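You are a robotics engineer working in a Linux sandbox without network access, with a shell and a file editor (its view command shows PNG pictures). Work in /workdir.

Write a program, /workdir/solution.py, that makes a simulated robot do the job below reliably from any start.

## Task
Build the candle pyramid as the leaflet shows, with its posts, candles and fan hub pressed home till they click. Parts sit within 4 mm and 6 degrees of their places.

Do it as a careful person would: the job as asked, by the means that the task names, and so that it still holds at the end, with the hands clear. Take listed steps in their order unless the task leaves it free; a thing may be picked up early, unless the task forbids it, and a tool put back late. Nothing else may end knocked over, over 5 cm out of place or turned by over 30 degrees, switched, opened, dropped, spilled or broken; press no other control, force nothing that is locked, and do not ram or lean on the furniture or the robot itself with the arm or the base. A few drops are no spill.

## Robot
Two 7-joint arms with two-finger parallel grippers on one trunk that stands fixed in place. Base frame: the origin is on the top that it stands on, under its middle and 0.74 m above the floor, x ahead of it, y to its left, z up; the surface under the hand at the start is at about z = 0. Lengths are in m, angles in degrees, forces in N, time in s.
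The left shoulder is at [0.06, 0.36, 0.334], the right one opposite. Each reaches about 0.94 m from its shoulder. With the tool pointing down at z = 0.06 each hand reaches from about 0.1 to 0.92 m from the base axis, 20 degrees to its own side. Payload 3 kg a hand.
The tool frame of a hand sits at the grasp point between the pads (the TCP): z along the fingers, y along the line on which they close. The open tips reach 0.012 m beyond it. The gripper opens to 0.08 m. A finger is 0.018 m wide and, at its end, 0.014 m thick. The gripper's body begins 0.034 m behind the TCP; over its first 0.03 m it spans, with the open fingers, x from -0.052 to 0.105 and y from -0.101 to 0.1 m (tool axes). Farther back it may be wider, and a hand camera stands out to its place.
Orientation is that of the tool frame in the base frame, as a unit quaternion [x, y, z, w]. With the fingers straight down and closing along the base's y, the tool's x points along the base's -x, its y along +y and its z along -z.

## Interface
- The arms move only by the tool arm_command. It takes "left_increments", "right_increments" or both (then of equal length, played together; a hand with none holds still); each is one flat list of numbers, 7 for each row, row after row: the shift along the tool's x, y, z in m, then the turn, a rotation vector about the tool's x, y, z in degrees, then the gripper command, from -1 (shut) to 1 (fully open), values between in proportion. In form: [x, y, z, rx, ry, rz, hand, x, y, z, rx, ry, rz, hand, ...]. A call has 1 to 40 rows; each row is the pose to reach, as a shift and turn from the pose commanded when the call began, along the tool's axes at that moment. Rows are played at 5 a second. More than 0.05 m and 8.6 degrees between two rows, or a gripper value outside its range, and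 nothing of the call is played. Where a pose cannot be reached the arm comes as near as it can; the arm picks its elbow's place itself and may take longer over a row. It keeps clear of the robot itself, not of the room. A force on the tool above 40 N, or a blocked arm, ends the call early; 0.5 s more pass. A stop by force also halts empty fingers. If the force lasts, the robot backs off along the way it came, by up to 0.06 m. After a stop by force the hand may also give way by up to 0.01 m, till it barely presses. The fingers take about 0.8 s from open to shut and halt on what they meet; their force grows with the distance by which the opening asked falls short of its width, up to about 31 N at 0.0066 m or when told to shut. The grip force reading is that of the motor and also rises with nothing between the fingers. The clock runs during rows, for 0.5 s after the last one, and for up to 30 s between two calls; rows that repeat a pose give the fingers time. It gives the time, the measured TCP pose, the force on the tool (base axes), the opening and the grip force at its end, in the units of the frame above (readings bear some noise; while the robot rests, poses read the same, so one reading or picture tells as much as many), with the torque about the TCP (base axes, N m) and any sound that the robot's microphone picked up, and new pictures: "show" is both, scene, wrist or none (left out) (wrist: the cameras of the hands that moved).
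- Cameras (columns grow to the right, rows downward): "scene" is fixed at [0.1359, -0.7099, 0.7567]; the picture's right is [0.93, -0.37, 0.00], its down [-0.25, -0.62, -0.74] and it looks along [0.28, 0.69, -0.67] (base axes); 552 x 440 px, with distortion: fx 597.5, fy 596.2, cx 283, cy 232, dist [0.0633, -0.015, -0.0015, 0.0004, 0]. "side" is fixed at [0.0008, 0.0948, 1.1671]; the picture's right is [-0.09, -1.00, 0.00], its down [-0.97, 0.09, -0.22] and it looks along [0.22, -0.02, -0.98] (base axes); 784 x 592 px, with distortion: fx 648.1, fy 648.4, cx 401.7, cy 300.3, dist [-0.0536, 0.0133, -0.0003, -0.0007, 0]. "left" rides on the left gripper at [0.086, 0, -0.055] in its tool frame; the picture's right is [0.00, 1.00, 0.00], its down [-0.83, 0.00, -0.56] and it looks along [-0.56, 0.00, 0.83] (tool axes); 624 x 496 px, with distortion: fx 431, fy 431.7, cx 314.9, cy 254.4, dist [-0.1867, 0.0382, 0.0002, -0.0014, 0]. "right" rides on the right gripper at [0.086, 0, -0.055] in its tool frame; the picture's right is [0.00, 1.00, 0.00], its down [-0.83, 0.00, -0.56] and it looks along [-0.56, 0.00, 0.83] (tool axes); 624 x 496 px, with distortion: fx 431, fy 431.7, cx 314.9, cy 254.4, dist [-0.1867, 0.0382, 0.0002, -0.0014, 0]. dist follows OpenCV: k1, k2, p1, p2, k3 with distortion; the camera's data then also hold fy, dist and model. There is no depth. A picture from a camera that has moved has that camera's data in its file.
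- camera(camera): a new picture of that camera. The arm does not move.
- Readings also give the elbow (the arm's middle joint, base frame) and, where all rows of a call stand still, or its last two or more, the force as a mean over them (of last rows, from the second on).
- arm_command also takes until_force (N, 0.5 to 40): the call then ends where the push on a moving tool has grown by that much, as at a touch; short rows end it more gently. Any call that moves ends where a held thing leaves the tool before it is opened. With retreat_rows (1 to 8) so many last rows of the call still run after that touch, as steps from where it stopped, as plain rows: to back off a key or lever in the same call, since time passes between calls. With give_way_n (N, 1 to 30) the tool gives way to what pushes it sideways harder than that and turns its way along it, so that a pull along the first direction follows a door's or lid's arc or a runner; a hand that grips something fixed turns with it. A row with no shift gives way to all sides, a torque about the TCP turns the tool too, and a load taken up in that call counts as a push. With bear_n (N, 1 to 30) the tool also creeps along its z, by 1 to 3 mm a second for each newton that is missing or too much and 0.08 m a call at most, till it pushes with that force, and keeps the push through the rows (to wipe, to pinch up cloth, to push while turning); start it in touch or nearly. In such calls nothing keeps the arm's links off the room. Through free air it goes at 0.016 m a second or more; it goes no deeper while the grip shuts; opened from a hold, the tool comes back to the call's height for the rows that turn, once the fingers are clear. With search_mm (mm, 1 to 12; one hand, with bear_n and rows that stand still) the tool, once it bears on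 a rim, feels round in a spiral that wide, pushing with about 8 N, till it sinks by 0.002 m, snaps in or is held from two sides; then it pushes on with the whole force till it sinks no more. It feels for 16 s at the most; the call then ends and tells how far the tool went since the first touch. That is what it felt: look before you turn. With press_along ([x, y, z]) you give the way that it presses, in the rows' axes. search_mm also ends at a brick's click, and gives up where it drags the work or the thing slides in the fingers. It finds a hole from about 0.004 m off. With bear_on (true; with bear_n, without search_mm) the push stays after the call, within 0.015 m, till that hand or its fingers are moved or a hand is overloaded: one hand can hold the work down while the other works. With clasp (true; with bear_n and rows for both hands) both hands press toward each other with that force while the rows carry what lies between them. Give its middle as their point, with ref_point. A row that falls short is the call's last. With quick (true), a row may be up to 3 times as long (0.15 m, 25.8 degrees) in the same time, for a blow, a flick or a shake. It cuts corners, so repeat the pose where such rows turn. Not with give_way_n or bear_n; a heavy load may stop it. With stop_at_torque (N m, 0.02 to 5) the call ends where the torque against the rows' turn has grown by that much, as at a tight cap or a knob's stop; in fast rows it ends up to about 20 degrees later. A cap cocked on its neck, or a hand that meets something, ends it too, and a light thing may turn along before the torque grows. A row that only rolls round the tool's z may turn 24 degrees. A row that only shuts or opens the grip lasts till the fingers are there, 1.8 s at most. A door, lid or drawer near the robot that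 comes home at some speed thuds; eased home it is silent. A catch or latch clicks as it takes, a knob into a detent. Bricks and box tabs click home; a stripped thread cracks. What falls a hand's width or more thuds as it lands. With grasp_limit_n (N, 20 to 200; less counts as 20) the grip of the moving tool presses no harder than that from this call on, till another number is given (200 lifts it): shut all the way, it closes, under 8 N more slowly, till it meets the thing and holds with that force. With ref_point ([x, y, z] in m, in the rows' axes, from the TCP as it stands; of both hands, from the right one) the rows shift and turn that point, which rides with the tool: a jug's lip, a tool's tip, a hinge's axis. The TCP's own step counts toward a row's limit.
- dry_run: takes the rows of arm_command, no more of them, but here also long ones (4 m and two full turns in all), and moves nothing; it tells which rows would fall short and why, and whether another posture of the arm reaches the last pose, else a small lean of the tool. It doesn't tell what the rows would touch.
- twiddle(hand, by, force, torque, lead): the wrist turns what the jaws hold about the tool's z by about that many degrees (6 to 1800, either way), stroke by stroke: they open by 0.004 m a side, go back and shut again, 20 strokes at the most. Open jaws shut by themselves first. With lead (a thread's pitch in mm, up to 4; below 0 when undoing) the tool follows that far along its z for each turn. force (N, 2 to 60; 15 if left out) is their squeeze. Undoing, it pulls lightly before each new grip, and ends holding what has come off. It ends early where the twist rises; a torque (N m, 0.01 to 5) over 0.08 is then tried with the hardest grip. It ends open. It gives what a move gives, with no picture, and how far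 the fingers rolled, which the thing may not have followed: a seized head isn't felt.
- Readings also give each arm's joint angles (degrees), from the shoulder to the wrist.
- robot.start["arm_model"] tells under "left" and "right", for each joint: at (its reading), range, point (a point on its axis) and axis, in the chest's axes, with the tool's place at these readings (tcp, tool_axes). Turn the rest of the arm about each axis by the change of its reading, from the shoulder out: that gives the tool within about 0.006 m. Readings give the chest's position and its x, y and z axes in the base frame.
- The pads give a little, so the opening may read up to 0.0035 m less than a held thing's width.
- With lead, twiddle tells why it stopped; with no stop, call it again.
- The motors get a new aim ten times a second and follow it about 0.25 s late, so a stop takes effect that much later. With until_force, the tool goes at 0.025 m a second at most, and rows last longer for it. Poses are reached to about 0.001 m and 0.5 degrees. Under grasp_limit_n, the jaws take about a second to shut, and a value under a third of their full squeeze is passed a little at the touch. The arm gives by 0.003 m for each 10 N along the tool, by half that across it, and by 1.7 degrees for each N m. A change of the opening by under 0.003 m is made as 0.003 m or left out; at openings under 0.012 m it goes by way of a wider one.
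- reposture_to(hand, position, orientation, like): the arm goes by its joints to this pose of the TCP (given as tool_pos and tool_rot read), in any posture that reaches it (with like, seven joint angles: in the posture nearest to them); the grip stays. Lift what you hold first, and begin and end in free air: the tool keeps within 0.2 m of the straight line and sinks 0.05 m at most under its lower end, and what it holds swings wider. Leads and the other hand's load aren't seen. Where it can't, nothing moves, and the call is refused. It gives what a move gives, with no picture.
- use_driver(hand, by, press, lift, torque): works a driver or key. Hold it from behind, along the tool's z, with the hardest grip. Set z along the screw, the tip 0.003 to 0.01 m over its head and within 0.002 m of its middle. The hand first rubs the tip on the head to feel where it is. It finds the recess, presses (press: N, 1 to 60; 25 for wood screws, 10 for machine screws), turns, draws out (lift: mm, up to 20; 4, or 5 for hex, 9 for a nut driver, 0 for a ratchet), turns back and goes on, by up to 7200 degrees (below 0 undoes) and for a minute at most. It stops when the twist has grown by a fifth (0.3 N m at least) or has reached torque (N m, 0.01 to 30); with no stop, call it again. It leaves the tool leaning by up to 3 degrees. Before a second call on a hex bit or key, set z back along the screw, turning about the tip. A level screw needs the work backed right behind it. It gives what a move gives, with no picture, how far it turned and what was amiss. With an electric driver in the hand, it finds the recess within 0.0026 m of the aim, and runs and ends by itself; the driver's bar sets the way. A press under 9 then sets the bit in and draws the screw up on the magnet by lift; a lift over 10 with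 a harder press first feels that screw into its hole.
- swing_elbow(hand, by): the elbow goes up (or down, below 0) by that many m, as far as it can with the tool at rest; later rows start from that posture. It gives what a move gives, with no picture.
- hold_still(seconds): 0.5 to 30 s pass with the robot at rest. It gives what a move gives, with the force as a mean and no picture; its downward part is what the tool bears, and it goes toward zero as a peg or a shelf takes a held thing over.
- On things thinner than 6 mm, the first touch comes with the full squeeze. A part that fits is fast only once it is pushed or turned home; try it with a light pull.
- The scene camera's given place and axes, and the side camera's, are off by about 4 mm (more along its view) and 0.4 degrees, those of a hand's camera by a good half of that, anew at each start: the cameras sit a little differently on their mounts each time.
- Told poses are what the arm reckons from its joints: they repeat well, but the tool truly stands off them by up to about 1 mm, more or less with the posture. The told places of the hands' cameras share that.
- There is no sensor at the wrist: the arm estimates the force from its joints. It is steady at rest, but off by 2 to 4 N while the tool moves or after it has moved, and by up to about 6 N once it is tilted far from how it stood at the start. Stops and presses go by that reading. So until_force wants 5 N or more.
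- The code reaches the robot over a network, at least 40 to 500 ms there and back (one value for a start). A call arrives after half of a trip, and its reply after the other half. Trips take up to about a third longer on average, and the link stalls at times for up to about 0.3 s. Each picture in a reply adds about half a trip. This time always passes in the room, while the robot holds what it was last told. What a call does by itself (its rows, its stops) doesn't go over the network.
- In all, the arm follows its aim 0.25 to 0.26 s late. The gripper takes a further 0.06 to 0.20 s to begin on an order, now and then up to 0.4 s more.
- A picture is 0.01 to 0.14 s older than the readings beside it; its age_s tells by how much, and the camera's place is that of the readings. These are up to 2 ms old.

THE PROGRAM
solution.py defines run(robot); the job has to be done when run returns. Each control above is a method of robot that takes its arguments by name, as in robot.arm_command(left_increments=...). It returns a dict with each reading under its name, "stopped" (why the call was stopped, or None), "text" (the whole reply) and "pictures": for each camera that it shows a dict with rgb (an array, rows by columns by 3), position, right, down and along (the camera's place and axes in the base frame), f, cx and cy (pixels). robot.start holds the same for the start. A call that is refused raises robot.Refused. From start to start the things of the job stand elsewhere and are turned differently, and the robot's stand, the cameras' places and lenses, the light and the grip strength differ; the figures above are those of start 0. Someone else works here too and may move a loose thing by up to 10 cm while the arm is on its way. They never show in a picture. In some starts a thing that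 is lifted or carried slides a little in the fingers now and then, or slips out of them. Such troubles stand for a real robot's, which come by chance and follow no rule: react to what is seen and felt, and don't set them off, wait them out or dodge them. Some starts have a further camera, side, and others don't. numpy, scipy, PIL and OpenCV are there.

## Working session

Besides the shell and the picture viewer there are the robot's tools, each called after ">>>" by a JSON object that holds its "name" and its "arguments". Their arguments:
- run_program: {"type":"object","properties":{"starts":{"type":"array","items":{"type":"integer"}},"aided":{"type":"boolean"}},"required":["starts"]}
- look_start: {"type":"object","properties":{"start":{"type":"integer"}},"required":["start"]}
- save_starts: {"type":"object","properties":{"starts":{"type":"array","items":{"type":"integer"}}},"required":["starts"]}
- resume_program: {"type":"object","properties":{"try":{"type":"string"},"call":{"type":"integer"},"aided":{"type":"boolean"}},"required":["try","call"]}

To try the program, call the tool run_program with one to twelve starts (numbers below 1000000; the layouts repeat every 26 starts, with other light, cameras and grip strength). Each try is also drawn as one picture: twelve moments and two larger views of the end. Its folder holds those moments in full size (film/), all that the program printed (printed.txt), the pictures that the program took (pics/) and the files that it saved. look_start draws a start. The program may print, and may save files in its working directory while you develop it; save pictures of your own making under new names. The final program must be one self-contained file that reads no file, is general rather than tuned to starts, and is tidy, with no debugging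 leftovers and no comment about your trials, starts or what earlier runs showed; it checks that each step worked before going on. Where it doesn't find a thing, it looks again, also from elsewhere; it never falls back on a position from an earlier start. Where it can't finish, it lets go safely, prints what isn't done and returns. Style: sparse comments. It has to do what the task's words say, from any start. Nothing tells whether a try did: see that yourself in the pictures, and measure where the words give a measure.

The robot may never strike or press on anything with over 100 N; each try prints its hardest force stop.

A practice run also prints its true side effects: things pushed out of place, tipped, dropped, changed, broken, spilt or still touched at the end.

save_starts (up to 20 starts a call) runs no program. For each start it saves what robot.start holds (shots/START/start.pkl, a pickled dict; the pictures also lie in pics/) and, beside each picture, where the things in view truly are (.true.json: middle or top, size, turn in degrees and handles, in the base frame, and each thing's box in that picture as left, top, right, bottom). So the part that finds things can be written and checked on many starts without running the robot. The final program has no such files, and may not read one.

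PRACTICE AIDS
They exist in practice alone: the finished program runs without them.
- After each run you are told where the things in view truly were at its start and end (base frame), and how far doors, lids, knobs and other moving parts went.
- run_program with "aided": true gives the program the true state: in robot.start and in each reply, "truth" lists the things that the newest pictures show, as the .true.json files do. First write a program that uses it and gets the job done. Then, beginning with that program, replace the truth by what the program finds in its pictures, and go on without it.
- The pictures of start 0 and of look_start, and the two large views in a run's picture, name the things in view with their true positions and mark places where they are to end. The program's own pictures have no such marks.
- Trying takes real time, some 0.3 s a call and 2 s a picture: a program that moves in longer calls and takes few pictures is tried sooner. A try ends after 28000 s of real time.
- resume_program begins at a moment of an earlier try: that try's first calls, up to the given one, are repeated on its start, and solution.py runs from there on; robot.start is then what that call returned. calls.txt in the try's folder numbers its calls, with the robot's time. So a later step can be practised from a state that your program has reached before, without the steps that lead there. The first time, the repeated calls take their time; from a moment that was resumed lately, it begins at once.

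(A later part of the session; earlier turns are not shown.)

```bash
cd /workdir && cat src/a_geom.py src/b_shapes.py
```

```text
"""Builds the candle pyramid: turntable, posts, bridge, candles, hub and vanes, in the leaflet's order."""
import heapq
import itertools
from dataclasses import dataclass, field
from functools import cached_property, lru_cache

import cv2
import numpy as np
from scipy import ndimage
from scipy.spatial import ConvexHull, cKDTree
from scipy.spatial.transform import Rotation

MM = 1e-3
HANDS = ("left", "right")
UP = np.array([0.0, 0.0, 1.0])


class Setback(Exception):
    """A step did not work out; it may be tried again."""


# ---------------------------------------------------------------- rigid motions

def shift(x=0.0, y=0.0, z=0.0):
    pose = np.eye(4)
    pose[:3, 3] = x, y, z
    return pose


def rigid(rotation, position=(0, 0, 0)):
    pose = shift(*position)
    pose[:3, :3] = rotation
    return pose


def turn(axis, degrees):
    return rigid(Rotation.from_euler(axis, degrees, degrees=True).as_matrix())


def from_twist(twist):
    return rigid(Rotation.from_rotvec(twist[3:]).as_matrix(), twist[:3])


def to_twist(pose):
    return np.r_[pose[:3, 3], Rotation.from_matrix(pose[:3, :3]).as_rotvec()]


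def inv(pose):
    return np.linalg.inv(pose)


def apply(pose, points):
    return np.asarray(points) @ pose[:3, :3].T + pose[:3, 3]


def norm(vectors):
    return np.linalg.norm(vectors, axis=-1)


def dot(a, b):
    return (a * b).sum(-1)


def unit(vectors):
    vectors = np.asarray(vectors, float)
    return vectors / np.maximum(norm(vectors), 1e-12)[..., None]


def apart(a, b):
    """Distance in metres and angle in degrees between two poses."""
    twist = to_twist(inv(a) @ b)
    return norm(twist[:3]), np.degrees(norm(twist[3:]))


def tilt_of(pose):
    return np.degrees(np.arccos(np.clip(pose[2, 2], -1, 1)))


def bearing(vector):
    return np.degrees(np.arctan2(vector[1], vector[0]))


def righted(pose, pivot=(0, 0, 0)):
    """The pose after the least turn about one of its own points that sets its z upright."""
    axis = unit(np.cross(pose[:3, 2], UP)) * np.radians(tilt_of(pose))
    rotation = Rotation.from_rotvec(axis).as_matrix() @ pose[:3, :3]
    return rigid(rotation, apply(pose, pivot) - rotation @ np.asarray(pivot, float))


# ---------------------------------------------------------------- shapes

def circle(radius, sides, x=0.0, y=0.0, phase=0.0):
    angles = np.radians(phase) + np.arange(sides) * 2 * np.pi / sides
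    return np.c_[x + radius * np.cos(angles), y + radius * np.sin(angles)]


def level(outline, z):
    return np.c_[outline, np.full(len(outline), float(z))]


def oblong(x0, x1, y0, y1):
    return np.array([(x0, y0), (x1, y0), (x1, y1), (x0, y1)], float)


class Shape:
    """A body drawn in millimetres: edges for fitting, convex solids for hiding, a skin for clearance."""

    def __init__(self, spacing=1.5, grain=3.0):
        self.spacing, self.grain = spacing * MM, grain * MM
        self.edge_rows, self.hulls, self.skin_rows = [], [], []

    def edge(self, a, b, normal_a, normal_b, paint):
        count = max(1, round(norm(b - a) / self.spacing))
        for k in range(count):
            point = a + (b - a) * (k + 0.5) / count
            self.edge_rows.append(np.r_[point, (b - a) / count, normal_a, normal_b, PAINTS.index(paint)])

    def cover(self, a, b, c, d, paint):
        along, across = (np.linspace(0, 1, 2 + int(max(norm(p - q), norm(r - s)) / self.grain * 1.5))
                         for p, q, r, s in ((a, b, c, d), (a, d, b, c)))
        s, t = (grid.reshape(-1, 1) for grid in np.meshgrid(along, across))
        self.skin_rows.append(level((a + s * (b - a)) * (1 - t) + (d + s * (c - d)) * t, PAINTS.index(paint)))

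    def loft(self, rings, paint):
        rings = np.array(rings) * MM
        closed = np.concatenate([rings[:1] * 0 + rings[0].mean(0), rings, rings[:1] * 0 + rings[-1].mean(0)])
        after = np.roll(closed, -1, axis=1)
        normals = unit(np.cross(after[1:] - closed[:-1], closed[1:] - after[:-1]))
        for i, j in np.ndindex(normals.shape[:2]):
            self.cover(closed[i, j], after[i, j], after[i + 1, j], closed[i + 1, j], paint)
            if i > 0:
                self.edge(closed[i, j], after[i, j], normals[i - 1, j], normals[i, j], paint)
            if 0 < i < len(normals) - 1 and normals[i, j - 1] @ normals[i, j] < 0.9999:
                self.edge(closed[i, j], closed[i + 1, j], normals[i, j - 1], normals[i, j], paint)
        for low, high in zip(rings, rings[1:]):
            if norm(low.mean(0) - high.mean(0)) > 1e-6:
                self.hulls.append(np.r_[low, high])
        return self

    def lathe(self, profile, paint, sides=20, x=0.0, y=0.0):
        return self.loft([level(circle(r, sides, x, y), z) for r, z in profile], paint)

    def prism(self, outline, z0, z1, paint, pose=np.eye(4)):
        return self.loft([apply(pose, level(outline, z)) for z in (z0, z1)], paint)

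    def mark(self, outline, z, paint):
        """A patch of another colour on an upward face, such as the mouth of a hole."""
        ring = level(outline, z) * MM
        self.skin_rows.append(level(0.75 * ring + 0.25 * ring.mean(0), PAINTS.index(paint)))
        for a, b in zip(ring, np.roll(ring, -1, axis=0)):
            self.edge(a, b, UP, unit(np.cross(b - a, UP)) * 1e-3 - UP, paint)
        return self

    def join(self, other, pose):
        rows, turned = np.array(other.edge_rows), pose[:3, :3].T
        self.edge_rows += list(np.c_[apply(pose, rows[:, :3]), rows[:, 3:12] @ np.kron(np.eye(3), turned), rows[:, 12]])
        self.hulls += [apply(pose, hull) for hull in other.hulls]
        return self

    @cached_property
    def edges(self):
        rows = np.array(self.edge_rows)
        return rows[:, 0:3], rows[:, 3:6], rows[:, 6:9], rows[:, 9:12], rows[:, 12].astype(int)

    @cached_property
    def planes(self):
        solids = [np.unique(ConvexHull(points).equations.round(6), axis=0) for points in self.hulls]
        return np.vstack(solids), np.cumsum([0] + [len(solid) for solid in solids[:-1]])

    @cached_property
    def corners(self):
        return np.vstack(self.hulls)

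    @cached_property
    def middle(self):
        return (self.corners.min(0) + self.corners.max(0)) / 2

    @cached_property
    def radius(self):
        return norm(self.corners - self.middle).max()

    @cached_property
    def skin(self):
        points = np.r_[self.corners, np.vstack(self.skin_rows)[:, :3]]
        return points[np.unique(np.floor(points / self.grain), axis=0, return_index=True)[1]]

    def hides(self, eye, points, swell):
        """Which lines of sight from the eye to the points pass through the body, grown by swell."""
        hidden = shaded(np.r_[self.middle, self.radius + swell][None], eye, points)
        if hidden.any():
            planes, starts = self.planes
            slope = (points[hidden] - eye) @ planes[:, :3].T + 1e-12
            crossing = (swell - planes[:, :3] @ eye - planes[:, 3]) / slope
            enter = np.maximum.reduceat(np.where(slope < 0, crossing, 0), starts, axis=1)
            leave = np.minimum.reduceat(np.where(slope > 0, crossing, 1), starts, axis=1)
            hidden[hidden] = (np.maximum(enter, 0) < np.minimum(leave, 1)).any(1)
        return hidden


# log(red / green) and log(green / blue) of each material less those of the table, and their spreads
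COLOURS = {"pine": (0.135, 0.21, 0.04, 0.07), "walnut": (0.265, 0.1, 0.055, 0.065), "red": (0.64, -0.08, 0.2, 0.09),
           "green": (-0.42, 0.1, 0.16, 0.14), "white": (-0.025, -0.1, 0.018, 0.035), "brass": (0.1, 0.56, 0.08, 0.13),
           "table": (0, 0, 0.015, 0.022), "shade": (0.04, 0.075, 0.018, 0.03), "floor": (0.025, -0.055, 0.013, 0.025)}
PAINTS = (*COLOURS, "dark", "any")
POST_HOLES = circle(60, 3, phase=90)
CANDLE_HOLES = circle(82, 3, phase=30)
RACK_POSTS = [(x, 0) for x in (-50, 0, 50)]
RACK_CANDLES = [(x, -50) for x in (-50, 0, 50)]
RACK_PIN = (0, 80)
HUB_SLOTS = [turn("z", 60 * k) @ shift(23 * MM, 0, 18 * MM) for k in range(6)]
HOLDER_SLOTS = [turn("z", side) @ shift(18 * MM, y * MM, 24 * MM) for side in (90, -90) for y in (-70, 0, 70)]


def base_shape():
    shape = Shape(2.5, 6).lathe([(100.6, 0), (101.7, 3.5), (101.7, 18.3), (100.9, 20.7), (99.5, 22)], "walnut", 80)
    for x, y in POST_HOLES:
        shape.mark(circle(5, 24, x, y), 22, "dark")
    for x, y in CANDLE_HOLES:
        shape.mark(circle(8.3, 32, x, y), 22.4, "dark").mark(circle(16.1, 48, x, y), 22.4, "brass")
    return shape.mark(circle(4.3, 16), 22.3, "dark").mark(circle(8, 24), 22.3, "any")


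def turntable_shape():
    shape = Shape().lathe([(2.2, 0), (3, 1), (3, 22)], "any", 12).lathe([(44, 22), (44, 26)], "white", 64)
    shape.lathe([(6.5, 26), (6.5, 124)], "walnut", 16).lathe([(2.9, 124), (2.9, 198.5), (2, 200)], "any", 12)
    for x, y in circle(28, 3):
        shape.lathe([(11.5, 32), (1.5, 86)], "green", 12, x, y)
    return shape


def post_shape():
    return Shape().lathe([(2.7, 0), (4, 1.6), (4, 12), (7.5, 12), (7.5, 24), (5.2, 28), (7.3, 33), (6.3, 38),
                          (6.3, 109), (7.3, 114), (5.2, 120), (7.5, 125), (7.5, 137), (3, 137), (3, 147),
                          (1.7, 149)], "pine", 16)


def candle_shape():
    return Shape().lathe([(5.8, 0), (7, 1.5), (7, 68), (1.8, 78)], "red", 16)


def bridge_shape():
    shape = Shape().prism(circle(17, 12), 8, 22, "walnut").mark(circle(3.8, 20), 20.3, "dark")
    arm = np.array([(0, -12), (65.5, -9.7), (70.5, -6), (70.5, 6), (65.5, 9.7), (0, 12)])
    for x, y in POST_HOLES:
        shape.prism(arm, 0, 8, "walnut", turn("z", bearing((x, y)))).mark(circle(3.5, 16, x, y), 6.8, "any")
    return shape


def hub_shape():
    shape = Shape().prism(circle(35.8, 6, phase=30), 0, 18, "red")
    for k in range(6):
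        shape.mark(apply(turn("z", 60 * k), level(oblong(19.9, 26.1, -3.1, 3.1), 0))[:, :2], 17.1, "dark")
    return shape.lathe([(7, 18), (7, 37.7), (3.2, 42), (4.9, 47), (1.1, 54)], "any", 16)


def vane_shape():
    shape = Shape(1.0, 2).prism(oblong(-5, 9.9, -6, 6), 0, 15, "pine")
    shape.prism(oblong(-2.9, 2.9, -2.9, 2.9), -11.5, 0, "pine")
    angles = np.radians(np.linspace(0, 103, 7))
    half = np.r_[np.c_[80 + 12 * np.cos(angles), 11.5 + 12 * np.sin(angles)], [(9.9, 5.4)]]
    shape.spacing = 2 * MM
    return shape.prism(np.r_[half[::-1] * (1, -1), half], -1.3, 1.3, "pine", shift(z=8) @ turn("x", 30))


def rack_shape():
    return Shape(4, 6).prism(oblong(-74, 74, -74, 124), 0, 22, "pine").mark(circle(3.6, 16, *RACK_PIN), 22, "dark")


def holder_shape():
    shape = Shape(3, 4).prism(oblong(-95, 95, -28, 28), 0, 24, "pine")
    for slot in HOLDER_SLOTS:
        shape.mark(oblong(-2.9, 2.9, -2.9, 2.9) + slot[:2, 3] / MM, 24, "dark")
    return shape


def leaflet_shape():
    return Shape(8, 10).loft([level(oblong(-212, 212, y, y + 2), z) for y, z in ((0, 3), (150, 260))], "white")


def mast_shape():
    shape = Shape(50, 8).lathe([(50, 0), (50, 80)], "any").prism(oblong(-110, 75, -24, 24), 80, 110, "any")
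    return shape.loft([level(circle(23, 12, x), z) for x, z in ((0, 110), (-165, 900))], "any")


SHAPES = {"base": base_shape(), "turntable": turntable_shape(), "post": post_shape(), "candle": candle_shape(),
          "bridge": bridge_shape(), "hub": hub_shape(), "vane": vane_shape(), "rack": rack_shape(),
          "holder": holder_shape(), "leaflet": leaflet_shape(), "mast": mast_shape()}


def hand_boxes(opening):
    """The hand's half on the tool's +y side as boxes (x0, x1, y0, y1, z0, z1) in millimetres, the finger first."""
    gap = opening / 2 / MM
    return np.array([(-8.8, 8.8, gap, gap + 14.5, -23, 11.5), (-10.5, 10.5, gap + 4, gap + 30, -34, -23),
                     (-21, 21, -101, 101, -110, -34), (-52, -20, -17, 17, -82, -43), (73, 113, -22, 22, -85, -46),
                     (20, 90, -12, 12, -102, -64), (-47, 47, -88, 88, -160, -108)])


@lru_cache(maxsize=None)
def fingers_shape(millimetres):
    shape = Shape(50, 50)
    for (x0, x1, y0, y1, z0, z1), side in itertools.product(hand_boxes(millimetres * MM)[:2], (0, 180)):
        shape.loft([apply(turn("z", side), level(oblong(x0 - k, x1 + k, y0, y1 + 8 * k), z))
                    for z, k in ((z0, 2), (z1, 0))], "any")
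    return shape
```

```bash
cd /workdir && cat src/c_vision.py src/d_search.py src/e_chain.py
```

```text
# ---------------------------------------------------------------- pictures

MOUNT = rigid(np.c_[(0, 1, 0), unit((-0.8269, 0, -0.5623)), unit((-0.5623, 0, 0.8269))], (0.0857, 0, -0.0543))


@dataclass
class Lens:
    """What is learnt about one camera: how it sits on its mount and how it renders the table's colour."""
    offset: np.ndarray = field(default_factory=lambda: np.eye(4))
    table: np.ndarray = None

    def learn_table(self, shots):
        tones = np.vstack([shot.tones[:360:4, ::4].reshape(-1, 3) for shot in shots])
        tones = tones[tones[:, 0] > np.percentile(tones[:, 0], 30)]
        counts, a, b = np.histogram2d(*tones[:, 1:].T, 100, [(-0.3, 0.5), (-0.2, 0.6)])
        i, j = np.unravel_index(ndimage.gaussian_filter(counts, (2, 4)).argmax(), counts.shape)
        self.table = np.median(tones[norm(tones[:, 1:] - (a[i], b[j])) < 0.05], axis=0).astype(np.float32)


class Shot:
    def __init__(self, picture, lens):
        self.rgb, self.lens = picture["rgb"], lens
        axes = np.c_[picture["right"], picture["down"], picture["along"]]
        self.told = rigid(Rotation.from_matrix(axes).as_matrix(), picture["position"])
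        self.tool = self.told @ inv(MOUNT)
        self.focal = np.array([picture["f"], picture.get("fy", picture["f"])])
        self.centre = np.array([picture["cx"], picture["cy"]])
        self.dist = np.array(picture.get("dist", np.zeros(5)), float)
        self.size = np.array(self.rgb.shape[1::-1])
        self.blockers, self.balls = [], np.zeros((0, 4))

    @property
    def pose(self):
        return self.told @ self.lens.offset

    @property
    def eye(self):
        return self.pose[:3, 3]

    def project(self, points):
        pose = self.pose
        local = (points - pose[:3, 3]) @ pose[:3, :3]
        depth = np.maximum(local[..., 2], 1e-4)
        x, y = np.clip(local[..., 0] / depth, -2, 2), np.clip(local[..., 1] / depth, -2, 2)
        k1, k2, p1, p2, k3 = self.dist
        r2 = x * x + y * y
        gain = 1 + r2 * (k1 + r2 * (k2 + r2 * k3))
        return self.centre + self.focal * np.stack([x * gain + 2 * p1 * x * y + p2 * (r2 + 2 * x * x),
                                                    y * gain + p1 * (r2 + 2 * y * y) + 2 * p2 * x * y], -1)

    def frames(self, pixels, margin=3):
        return ((pixels > margin) & (pixels < self.size - 1 - margin)).all(-1)

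    @cached_property
    def tones(self):
        """Log brightness and the two log colour ratios, which shading leaves alone."""
        r, g, b = cv2.split(np.log(cv2.GaussianBlur(self.rgb.astype(np.float32), (0, 0), 0.7) + 12))
        return np.dstack([(r + 2 * g + b) / 4, r - g, g - b])

    @cached_property
    def signal(self):
        """Colour channels scaled to their grain, in which edges are looked for."""
        r, g, b = cv2.split(cv2.GaussianBlur(self.rgb.astype(np.float32), (0, 0), 0.6))
        channels = np.dstack([(r + 2 * g + b) / 4, r - g, (r + g) / 2 - b])
        grain = np.median(np.abs(channels[2:] - channels[:-2]), axis=(0, 1))
        return channels / np.hypot(grain, (1.5, 0.7, 0.9)).astype(np.float32)

    @cached_property
    def paints(self):
        """For each pixel, how likely it shows each of the paints."""
        light, a, b = cv2.split(self.tones - self.lens.table)
        odds = np.dstack([(1 + (((a - a0) / da) ** 2 + ((b - b0) / db) ** 2) / 6) ** -4
                          for a0, b0, da, db in COLOURS.values()])
        odds[..., PAINTS.index("white")] *= light > -0.6
        odds /= odds.sum(-1, keepdims=True) + 0.02
        return np.dstack([odds, np.clip(-2 * light - 1.2, 0, 1), np.ones_like(light)])

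    def open_view(self, blockers):
        """A mask of the pixels that show neither the robot nor any of the given shapes."""
        mask = np.ones(self.rgb.shape[:2], np.float32)
        solids = [apply(pose, hull) for shape, pose in [*blockers, *self.blockers] for hull in shape.hulls]
        round_ = unit(np.random.default_rng(0).normal(size=(80, 3)))
        for points in solids + [ball[:3] + 1.1 * ball[3] * round_ for ball in self.balls]:
            points = points[unit(points - self.eye) @ self.pose[:3, 2] > 0.3]
            if len(points) > 2:
                cv2.fillConvexPoly(mask, cv2.convexHull(self.project(points).round().astype(np.int32)), 0)
        return cv2.erode(mask, np.ones((3, 3)), borderValue=0)


def sample(image, pixels):
    pixels = np.asarray(pixels, np.float32)
    return cv2.remap(image, pixels[..., 0], pixels[..., 1], cv2.INTER_LINEAR, borderMode=cv2.BORDER_REPLICATE)


def shaded(balls, eye, points):
    """Which lines of sight from the eye to the points pass through one of the balls."""
    rays, centres = points - eye, balls[:, :3] - eye
    share = np.clip(rays @ centres.T / dot(rays, rays)[:, None], 0, 1)
    return (norm(share[..., None] * rays[:, None] - centres) < balls[:, 3]).any(1)


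def paint_at(shot, pixels, paints):
    column, row = np.moveaxis(np.clip(pixels.round().astype(int), 0, shot.size - 1), -1, 0)
    return shot.paints[row, column, paints]


# ---------------------------------------------------------------- fitting shapes to edges

def outline(shape, pose, shot, blockers):
    """Points of the shape's edges that the shot should show, with their pixels, normals, weights and paints."""
    points, tangents, first, second, paints = shape.edges
    eye = apply(inv(pose), shot.eye)
    front_a, front_b = (((eye - points) * normals).sum(1) > 0 for normals in (first, second))
    bend = (first * second).sum(1)
    rim = (front_a != front_b) & (front_a | (bend > -0.99))
    keep = np.flatnonzero(rim | (front_a & front_b & (bend < 0.3)))
    placed = apply(pose, points[keep])
    keep = keep[shot.frames(shot.project(placed)) & ~shaded(shot.balls, shot.eye, placed)]
    outward = unit(first[keep] + second[keep])
    clear = np.where(bend[keep, None] < -0.99, 2.2 * first[keep], 0.3 * outward) * MM
    seen = ~shape.hides(eye, points[keep] + clear, -0.05 * MM)
    keep, outward = keep[seen], outward[seen]
    for other, where in [*blockers, *shot.blockers]:
        seen = ~other.hides(apply(inv(where), shot.eye), apply(inv(where) @ pose, points[keep]), 0.6 * MM)
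        keep, outward = keep[seen], outward[seen]
    pixels, ahead, beside = (shot.project(apply(pose, points[keep] + step))
                             for step in (0, tangents[keep], outward * 0.2 * MM))
    normals = unit(ahead - pixels)[:, ::-1] * (1, -1)
    normals *= np.where(((beside - pixels) * normals).sum(1) < 0, -1, 1)[:, None]
    weights = np.minimum(norm(ahead - pixels) / 3, 1) * np.where(rim[keep], 1, 0.4)
    return apply(pose, points[keep]), pixels, normals, weights, paints[keep]


class Scan:
    """Edge strength along the normals of a shape's outline, and how the outline moves with the shape."""

    def __init__(self, shape, pose, shots, frame, reach, blockers=()):
        self.step = 0.5 if reach <= 8 else 1.0
        self.offsets = np.arange(-reach, reach + self.step / 2, self.step)
        parts = [self.along_normals(shot, frame, *outline(shape, pose, shot, blockers)) for shot in shots]
        self.owner = np.concatenate([np.full(len(part[0]), k) for k, part in enumerate(parts)])
        self.weights, self.slope, self.support, self.motion, self.lens_motion = map(np.concatenate, zip(*parts))

    def along_normals(self, shot, frame, points, pixels, normals, weights, paints):
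        if not len(points):
            return weights, *np.zeros((2, 0, len(self.offsets))), *np.zeros((2, 0, 6))
        lines = pixels[:, None] + normals[:, None] * self.offsets[:, None]
        across, along = normals[:, None], normals[:, None, ::-1] * (1, -1)
        change = sum(sample(shot.signal, lines + k * along + across * 0.75)
                     - sample(shot.signal, lines + k * along - across * 0.75) for k in (-1.5, 0, 1.5)) / 3
        drift = sample(shot.signal, lines + along * 1.5) - sample(shot.signal, lines - along * 1.5)
        slope = norm(change)
        support = slope ** 2 / (slope ** 2 + 2 * norm(drift) ** 2 + 16)
        support *= (slope / (ndimage.maximum_filter1d(slope, int(4 / self.step) + 1) + 1e-6)) ** 2
        support *= 0.3 + 0.7 * paint_at(shot, lines - across * 2, paints[:, None])
        gradient = np.stack([((shot.project(points + 1e-4 * axis) - pixels) * normals).sum(1) / 1e-4
                             for axis in np.eye(3)], 1)
        own, lens = (np.c_[gradient @ f[:3, :3], np.cross(points - f[:3, 3], gradient) @ f[:3, :3]]
                     for f in (frame, shot.pose))
        return weights, slope, support, own, -lens

    def search(self, start, spread):
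        """The best twist within the spread, by sampling ever more narrowly round the best samples."""
        rng = np.random.default_rng(0)
        rows = rng.permutation(len(self.weights))[:350]
        motion, weights = self.motion[rows] * spread / self.step, self.weights[rows] / self.weights[rows].sum()
        samples = rng.normal(size=(1500, 6)) * rng.uniform(0.2, 1.3, (1500, 1))
        for blur in np.geomspace(len(self.offsets) / 14, 1.0, 6):
            support = np.pad(ndimage.gaussian_filter1d(self.support[rows], blur), ((0, 0), (1, 1)))
            columns = np.clip((samples @ motion.T + support.shape[1] / 2).astype(int), 0, support.shape[1] - 1)
            score = support[np.arange(len(rows)), columns] @ weights
            score *= np.exp(-0.006 * ((samples + start / spread) ** 2).sum(1))
            best = samples[np.argsort(-score)[:40]]
            a, b, c = rng.integers(0, 40, (3, 700))
            samples = np.r_[best, best[a // 2] + rng.uniform(0.1, 0.8, (700, 1)) * (best[b] - best[c])]
        return best[0] * spread

    def matches(self, expected, width):
        """For each normal, the offset of the likeliest edge near the expected one, and its support."""
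        left, middle, right = self.slope[:, :-2], self.slope[:, 1:-1], self.slope[:, 2:]
        peak = (middle > left) & (middle >= right)
        offsets = self.offsets[1:-1] + peak * self.step * (left - right) / (2 * (left - 2 * middle + right) - 1e-9)
        score = peak * self.support[:, 1:-1] * np.exp(-0.5 * ((offsets - expected[:, None]) / width) ** 2)
        pick = np.arange(len(score)), score.argmax(1)
        return offsets[pick], score[pick]

    def solve(self, motion, start, spread, widths):
        twist = np.zeros(len(spread))
        for width in widths:
            offsets, support = self.matches(motion @ twist, width)
            weighted = motion.T * (self.weights * support * 0.5)
            twist = np.linalg.solve(weighted @ motion + np.diag(spread ** -2.0),
                                    weighted @ offsets - start / spread ** 2)
        return twist


@dataclass
class Fit:
    pose: np.ndarray
    quality: float = 0.0
    per_shot: tuple = (0.0,)


def leeway(xy, z, tilt, yaw):
    """Standard deviations, given in millimetres and degrees, as a twist."""
    return np.r_[np.array([xy, xy, z]) * MM, np.radians([tilt, tilt, yaw])]


def fit(shape, pose, shots, spread, frame=None, reaches=(24, 8), blockers=()):
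    """Refines a pose, known to the spread in the frame's axes, until the shape's edges lie on the pictures'."""
    if frame is None:
        frame = shift(*apply(pose, shape.middle))
    twist, moved = np.zeros(6), pose
    if not shots:
        return Fit(pose)
    for reach in (*reaches, 4, 3):
        scan = Scan(shape, moved, shots, frame @ shift(*twist[:3]), reach, blockers)
        if scan.weights.sum() < 8:
            return Fit(pose, 0.0, (0.0,) * len(shots))
        if reach > 4:
            step = scan.search(twist, spread * min(1, reach / reaches[0]))
        else:
            step = scan.solve(scan.motion, twist, spread, (2, 1.5, 1, 1) if reach == 4 else (1, 0.8, 0.8))
        twist = twist + step
        moved = frame @ from_twist(twist) @ inv(frame) @ pose
    support = scan.matches(scan.motion @ step, 1.2)[1] * scan.weights
    per_shot = [support[scan.owner == k].sum() / max(scan.weights[scan.owner == k].sum(), 8) for k in range(len(shots))]
    return Fit(moved, support.sum() / scan.weights.sum(), tuple(per_shot))


def calibrate(lens, base, shots, blockers=()):
    """Finds the camera's true seat on its mount from several views of the base; returns the base's fit."""
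    shape = SHAPES["base"]
    seen = [fit(shape, base, [shot], leeway(5, 4, 0.5, 2), blockers=blockers) for shot in shots]
    good = [(shot, inv(shot.pose) @ found.pose) for shot, found in zip(shots, seen) if found.quality > 0.35]
    if len(good) < 3:
        return Fit(base)
    spread = np.r_[leeway(20, 0.4, 0.03, 10), leeway(3, 3, 0.3, 0.3)]
    shots, before, rows, gaps = [shot for shot, _ in good], lens.offset, [], []
    for shot, relative in good:
        turned = shot.pose[:3, :3]
        rows.append(np.c_[np.eye(3), -turned] / MM)
        gaps.append(((shot.pose @ relative)[:3, 3] - base[:3, 3]) / MM)
    rough = np.linalg.lstsq(np.vstack([*rows, np.diag(1 / spread[[0, 1, 2, 6, 7, 8]])]),
                            np.r_[np.concatenate(gaps), np.zeros(6)], rcond=None)[0]
    lens.offset = before @ shift(*rough[3:])
    pose = rigid(righted(good[0][0].pose @ good[0][1])[:3, :3], base[:3, 3] + rough[:3])
    for reach, widths in ((8, (4, 3, 2)), (4, (2, 1.5, 1)), (3, (1, 0.8, 0.8))):
        frame = shift(*pose[:3, 3])
        scan = Scan(shape, pose, shots, frame, reach, blockers)
        start = np.r_[0, 0, pose[2, 3], np.cross(UP, pose[:3, 2]), to_twist(lens.offset)]
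        step = scan.solve(np.c_[scan.motion, scan.lens_motion], start, spread, widths)
        pose, lens.offset = frame @ from_twist(step[:6]) @ inv(frame) @ pose, lens.offset @ from_twist(step[6:])
    return fit(shape, pose, shots, leeway(1, 0.1, 0.01, 1), reaches=(), blockers=blockers)


# ---------------------------------------------------------------- searching the table

def resting(kind, pitch=0.0, roll=0.0, yaw=0.0):
    pose = turn("y", pitch) @ turn("x", roll) @ turn("z", yaw)
    return shift(z=-apply(pose, SHAPES[kind].corners)[:, 2].min()) @ pose


# the ways in which each thing can lie on the table, with the turn after which it looks the same again
RESTS = {
    "leaflet": [(turn("z", yaw), 90) for yaw in (45, 135, 225, 315)],
    "base": [(np.eye(4), 120)], "rack": [(np.eye(4), 180)], "holder": [(np.eye(4), 180)],
    "turntable": [(np.eye(4), 120)] + [(resting("turntable", pitch, 0, yaw), 360)
                                       for pitch in (27.8, 103.4) for yaw in (0, 30, 60, 90)],
    "bridge": [(np.eye(4), 120), (resting("bridge", 180), 120)],
    "hub": [(np.eye(4), 60), (resting("hub", 90), 360), (resting("hub", 129.7), 360)],
    "post": [(resting("post", 90), 360)], "candle": [(resting("candle", 90), 360), (np.eye(4), 1)],
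    "vane": [(resting("vane", 10.8, -30), 360)],
}
# turns after which a thing looks nearly the same
TWINS = {"vane": [shift(z=0.016) @ turn("x", 180)], "post": [shift(z=0.149) @ turn("x", 180)],
         "candle": [shift(z=0.073) @ turn("x", 180)], "bridge": [shift(z=0.022) @ turn("y", 180)]}


class Chart:
    """The paints that several pictures agree on, in level layers over the table, with known things left out."""

    def __init__(self, shots, blockers, cell):
        self.shots, self.cell, self.layers = shots, cell, {}
        self.masks = [shot.open_view(blockers) for shot in shots]
        spots = np.array([shot.eye - shot.pose[:3, 2] * shot.eye[2] / min(shot.pose[2, 2], -0.4) for shot in shots])
        low, high = np.maximum(spots[:, :2].min(0) - 0.36, (-0.1, -1.2)), spots[:, :2].max(0) + 0.36
        self.grid = np.stack(np.meshgrid(*map(np.arange, low, high, (cell, cell)), [0.0], indexing="ij"), -1)[:, :, 0]

    def layer(self, height):
        index = round(height / self.cell / 2.5)
        if index not in self.layers:
            total, count = 0.03, 0.1
            for shot, mask in zip(self.shots, self.masks):
                pixels = shot.project(self.grid + UP * index * self.cell * 2.5)
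                seen = sample(mask, pixels)[..., None]
                total, count = total + seen * sample(shot.paints, pixels), count + seen
            self.layers[index] = np.pad(np.moveaxis(total / count, -1, 0), ((0, 0), (60, 60), (60, 60)), constant_values=0.3)
        return self.layers[index]

    def probes(self, shape, pose):
        """Points that should show a paint of the shape and points round it that should not, with their weights."""
        rng, rows = np.random.default_rng(0), np.vstack(shape.skin_rows)
        rows = rows[rows[:, 3] < PAINTS.index("table")]
        rows = rows[np.unique(np.floor(rows / shape.grain), axis=0, return_index=True)[1]]
        rows[:, :3] = apply(pose, rows[:, :3])
        share = np.bincount(rows[:, 3].astype(int))[rows[:, 3].astype(int)] ** -0.6
        inside = rng.choice(rows, 90, p=share / share.sum())
        outside = rng.choice(rows, 4000) + np.c_[3 * self.cell * unit(rng.normal(size=(4000, 2))), np.zeros((4000, 2))]
        outside = outside[cKDTree(rows[:, :2]).query(outside[:, :2])[0] > 1.7 * self.cell][:60]
        return np.r_[level(inside, 1 / len(inside)), level(outside, -1 / len(outside))]

    def guesses(self, kind, rests, least):
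        """Poses at which the colours suggest such a thing, the likeliest first."""
        shape, (rows, columns), found = SHAPES[kind], self.grid.shape[:2], []
        for rest, period in rests:
            rest = shift(*-apply(rest, shape.middle)[:2] * (kind != "bridge")) @ rest
            probes = self.probes(shape, rest)
            maps = [self.layer(z)[int(paint)] for _, _, z, paint, _ in probes]
            best, best_yaw = np.full((2, rows, columns), -1, np.float32)
            for yaw in np.arange(0, period, np.clip(np.degrees(1.6 * self.cell / norm(probes[:, :2]).max()), 3, 10)):
                score = np.zeros((rows, columns), np.float32)
                steps = (apply(turn("z", yaw), probes[:, :3])[:, :2] / self.cell).round().astype(int) + 60
                for values, (i, j), weight in zip(maps, steps, probes[:, 4]):
                    cv2.scaleAdd(values[i:i + rows, j:j + columns], weight, score, score)
                best_yaw[score > best], best = yaw, np.maximum(score, best)
            for i, j in np.argwhere((best == ndimage.maximum_filter(best, 9)) & (best > least)):
                found.append((best[i, j], shift(*self.grid[i, j]) @ turn("z", best_yaw[i, j]) @ rest))
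        return sorted(found, key=lambda guess: -guess[0])


# ---------------------------------------------------------------- arm geometry

def spin(axis, angles):
    cross, angles = np.cross(np.eye(3), axis), np.asarray(angles)[..., None, None]
    return np.eye(3) + np.sin(angles) * cross + (1 - np.cos(angles)) * (cross @ cross)


def times(matrices, vectors):
    return (matrices @ vectors[..., None])[..., 0]


def angle_about(axis, u, v):
    return np.arctan2(np.cross(u, v) @ axis, dot(u, v) - (u @ axis) * (v @ axis))


def angles_for(axis, u, v, product):
    """The two turns of u about the axis that give it this dot product with v; NaN where there are none."""
    with np.errstate(invalid="ignore", divide="ignore"):
        half = np.arccos((product - (u @ axis) * (v @ axis)) / norm(np.cross(axis, u)) / norm(np.cross(axis, v)))
    return angle_about(axis, u, v)[..., None] + half[..., None] * (1, -1)


class Chain:
    """Kinematics of a seven-joint arm whose joints 1 to 3 meet at the shoulder and 5 and 6 at the wrist."""

    def __init__(self, start, hand):
        model, chest = start["arm_model"][hand], rigid(np.transpose(start["chest axes"]), start["chest position"])
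        self.zero, self.limits = np.radians(model["at"]), np.radians(model["range"])
        self.limits[3, 0], self.limits[5, 1] = np.radians([14, 138])  # neither stretched out nor folded on the forearm
        self.points, self.axes = apply(chest, model["point"]), unit(model["axis"] @ chest[:3, :3].T)
        self.tcp = chest @ rigid(Rotation.from_matrix(np.transpose(model["tool_axes"])).as_matrix(), model["tcp"])
        _, shoulder, upper, elbow, wrist, _, head = self.points
        across, hinge, tilt, forward = *self.axes[[1, 3, 5]], self.tcp[:3, 2]
        forearm = wrist + self.axes[4] * (self.axes[4] @ (elbow - wrist))
        foot = shoulder * (1, 1, 0)
        balls = [(0, foot + (x, y, 0.03), 0.068) for x in (0, -0.09) for y in (-0.03, 0.03)]
        balls += [(0, foot + (0, 0, z), 0.064) for z in (0.09, 0.14, 0.19, 0.25)]
        balls += [(1, shoulder + k * across, 0.062) for k in (-0.07, 0, 0.07)]
        balls += [(2, shoulder + k * (upper - shoulder), 0.065) for k in (0.3, 0.55, 0.8)]
        balls += [(3, elbow + k * hinge, 0.06) for k in (-0.05, 0.05)]
        balls += [(4, forearm + k * (wrist - forearm), 0.06) for k in (0.15, 0.35, 0.5)]
        balls += [(5, forearm + k * (wrist - forearm) - 0.06 * tilt, 0.045) for k in (0.65, 0.83)]
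        balls += [(5, wrist - k * tilt, 0.053) for k in (0, 0.075)]
        balls += [(6, head + (k + (wrist - head) @ forward) * forward, 0.05) for k in (-0.015, 0.025, 0.06)]
        self.links, self.centres, self.radii = map(np.array, zip(*balls))

    def frames(self, joints):
        frames = [np.broadcast_to(np.eye(4), (*joints.shape[:-1], 4, 4))]
        for axis, point, angle in zip(self.axes, self.points, np.moveaxis(joints - self.zero, -1, 0)):
            step = frames[0].copy()
            step[..., :3, :3] = spin(axis, angle)
            step[..., :3, 3] = point - step[..., :3, :3] @ point
            frames.append(frames[-1] @ step)
        return np.stack(frames, -3)

    def tool(self, joints):
        return self.frames(joints)[..., 7, :, :] @ self.tcp

    def balls(self, joints):
        frames = self.frames(joints)[..., self.links, :, :]
        return times(frames[..., :3, :3], self.centres) + frames[..., :3, 3]

    def postures(self, poses, step=6):
        """All postures for each pose, with the last joint taken in steps of so many degrees; NaN if out of reach."""
        a1, a2, a3, a4, a5, a6, a7 = self.axes
        _, shoulder, _, elbow, wrist, _, head = self.points
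        motion = np.reshape(poses, (-1, 1, 4, 4)) @ inv(self.tcp)
        d7 = np.arange(*self.limits[6], np.radians(step)) - self.zero[6]
        link = motion[..., :3, :3] @ spin(a7, -d7)
        back = shoulder - motion[..., :3, 3] - motion[..., :3, :3] @ head - link @ (wrist - head)
        u, v = wrist - elbow, shoulder - elbow
        d4 = angles_for(a4, u, v, (u @ u + v @ v - dot(back, back)) / 2)[..., 1]
        p, r = times(link.swapaxes(-1, -2), back), spin(a4, -d4) @ v - u
        d6 = angles_for(a6, p, a5, r @ a5)
        d5 = angle_about(a5, times(spin(a6, d6), p[:, :, None]), r[:, :, None])
        ball = link[:, :, None] @ spin(a6, -d6) @ spin(a5, -d5) @ spin(a4, -d4)[:, :, None]
        d2 = angles_for(a2, a3, a1, ball @ a3 @ a1)
        d1 = angle_about(a1, spin(a2, d2) @ a3, (ball @ a3)[..., None, :])
        d3 = angle_about(a3, (a1 @ ball)[..., None, :], a1 @ spin(a2, d2))
        joints = np.stack(np.broadcast_arrays(d1, d2, d3, d4[..., None, None], d5[..., None], d6[..., None],
                                              d7[:, None, None]), -1) + self.zero
        middle = self.limits.mean(1)
        joints = (joints - middle + np.pi) % (2 * np.pi) - np.pi + middle
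        first = np.abs(joints[..., 0, 2:3]) < np.abs(joints[..., 1, 2:3])
        return np.where(first, joints[..., 0, :], joints[..., 1, :]).reshape(len(motion), -1, 7)

    def strain(self, joints):
        """How awkward postures are; infinite beyond the joints' ranges."""
        spare = np.degrees(np.minimum(joints - self.limits[:, 0], self.limits[:, 1] - joints))
        cost = (joints - np.radians([0, 0, 0, 110, 0, 60, -20])) ** 2 @ (0.05, 0.03, 0.6, 0.05, 0.25, 0.12, 0.03)
        cost += (np.maximum(0, 1 - spare / 22) ** 2).sum(-1) * 2
        return np.where(spare.min(-1) > 3, cost, np.inf)

    def nearest(self, pose, joints):
        """The easy posture for the pose that lies nearest to the given one, or None."""
        options = self.postures(pose, 1)[0]
        cost = np.nan_to_num(((options - joints) ** 2).sum(1)) + 0.3 * self.strain(options)
        return options[cost.argmin()] if np.isfinite(cost.min()) else None
```

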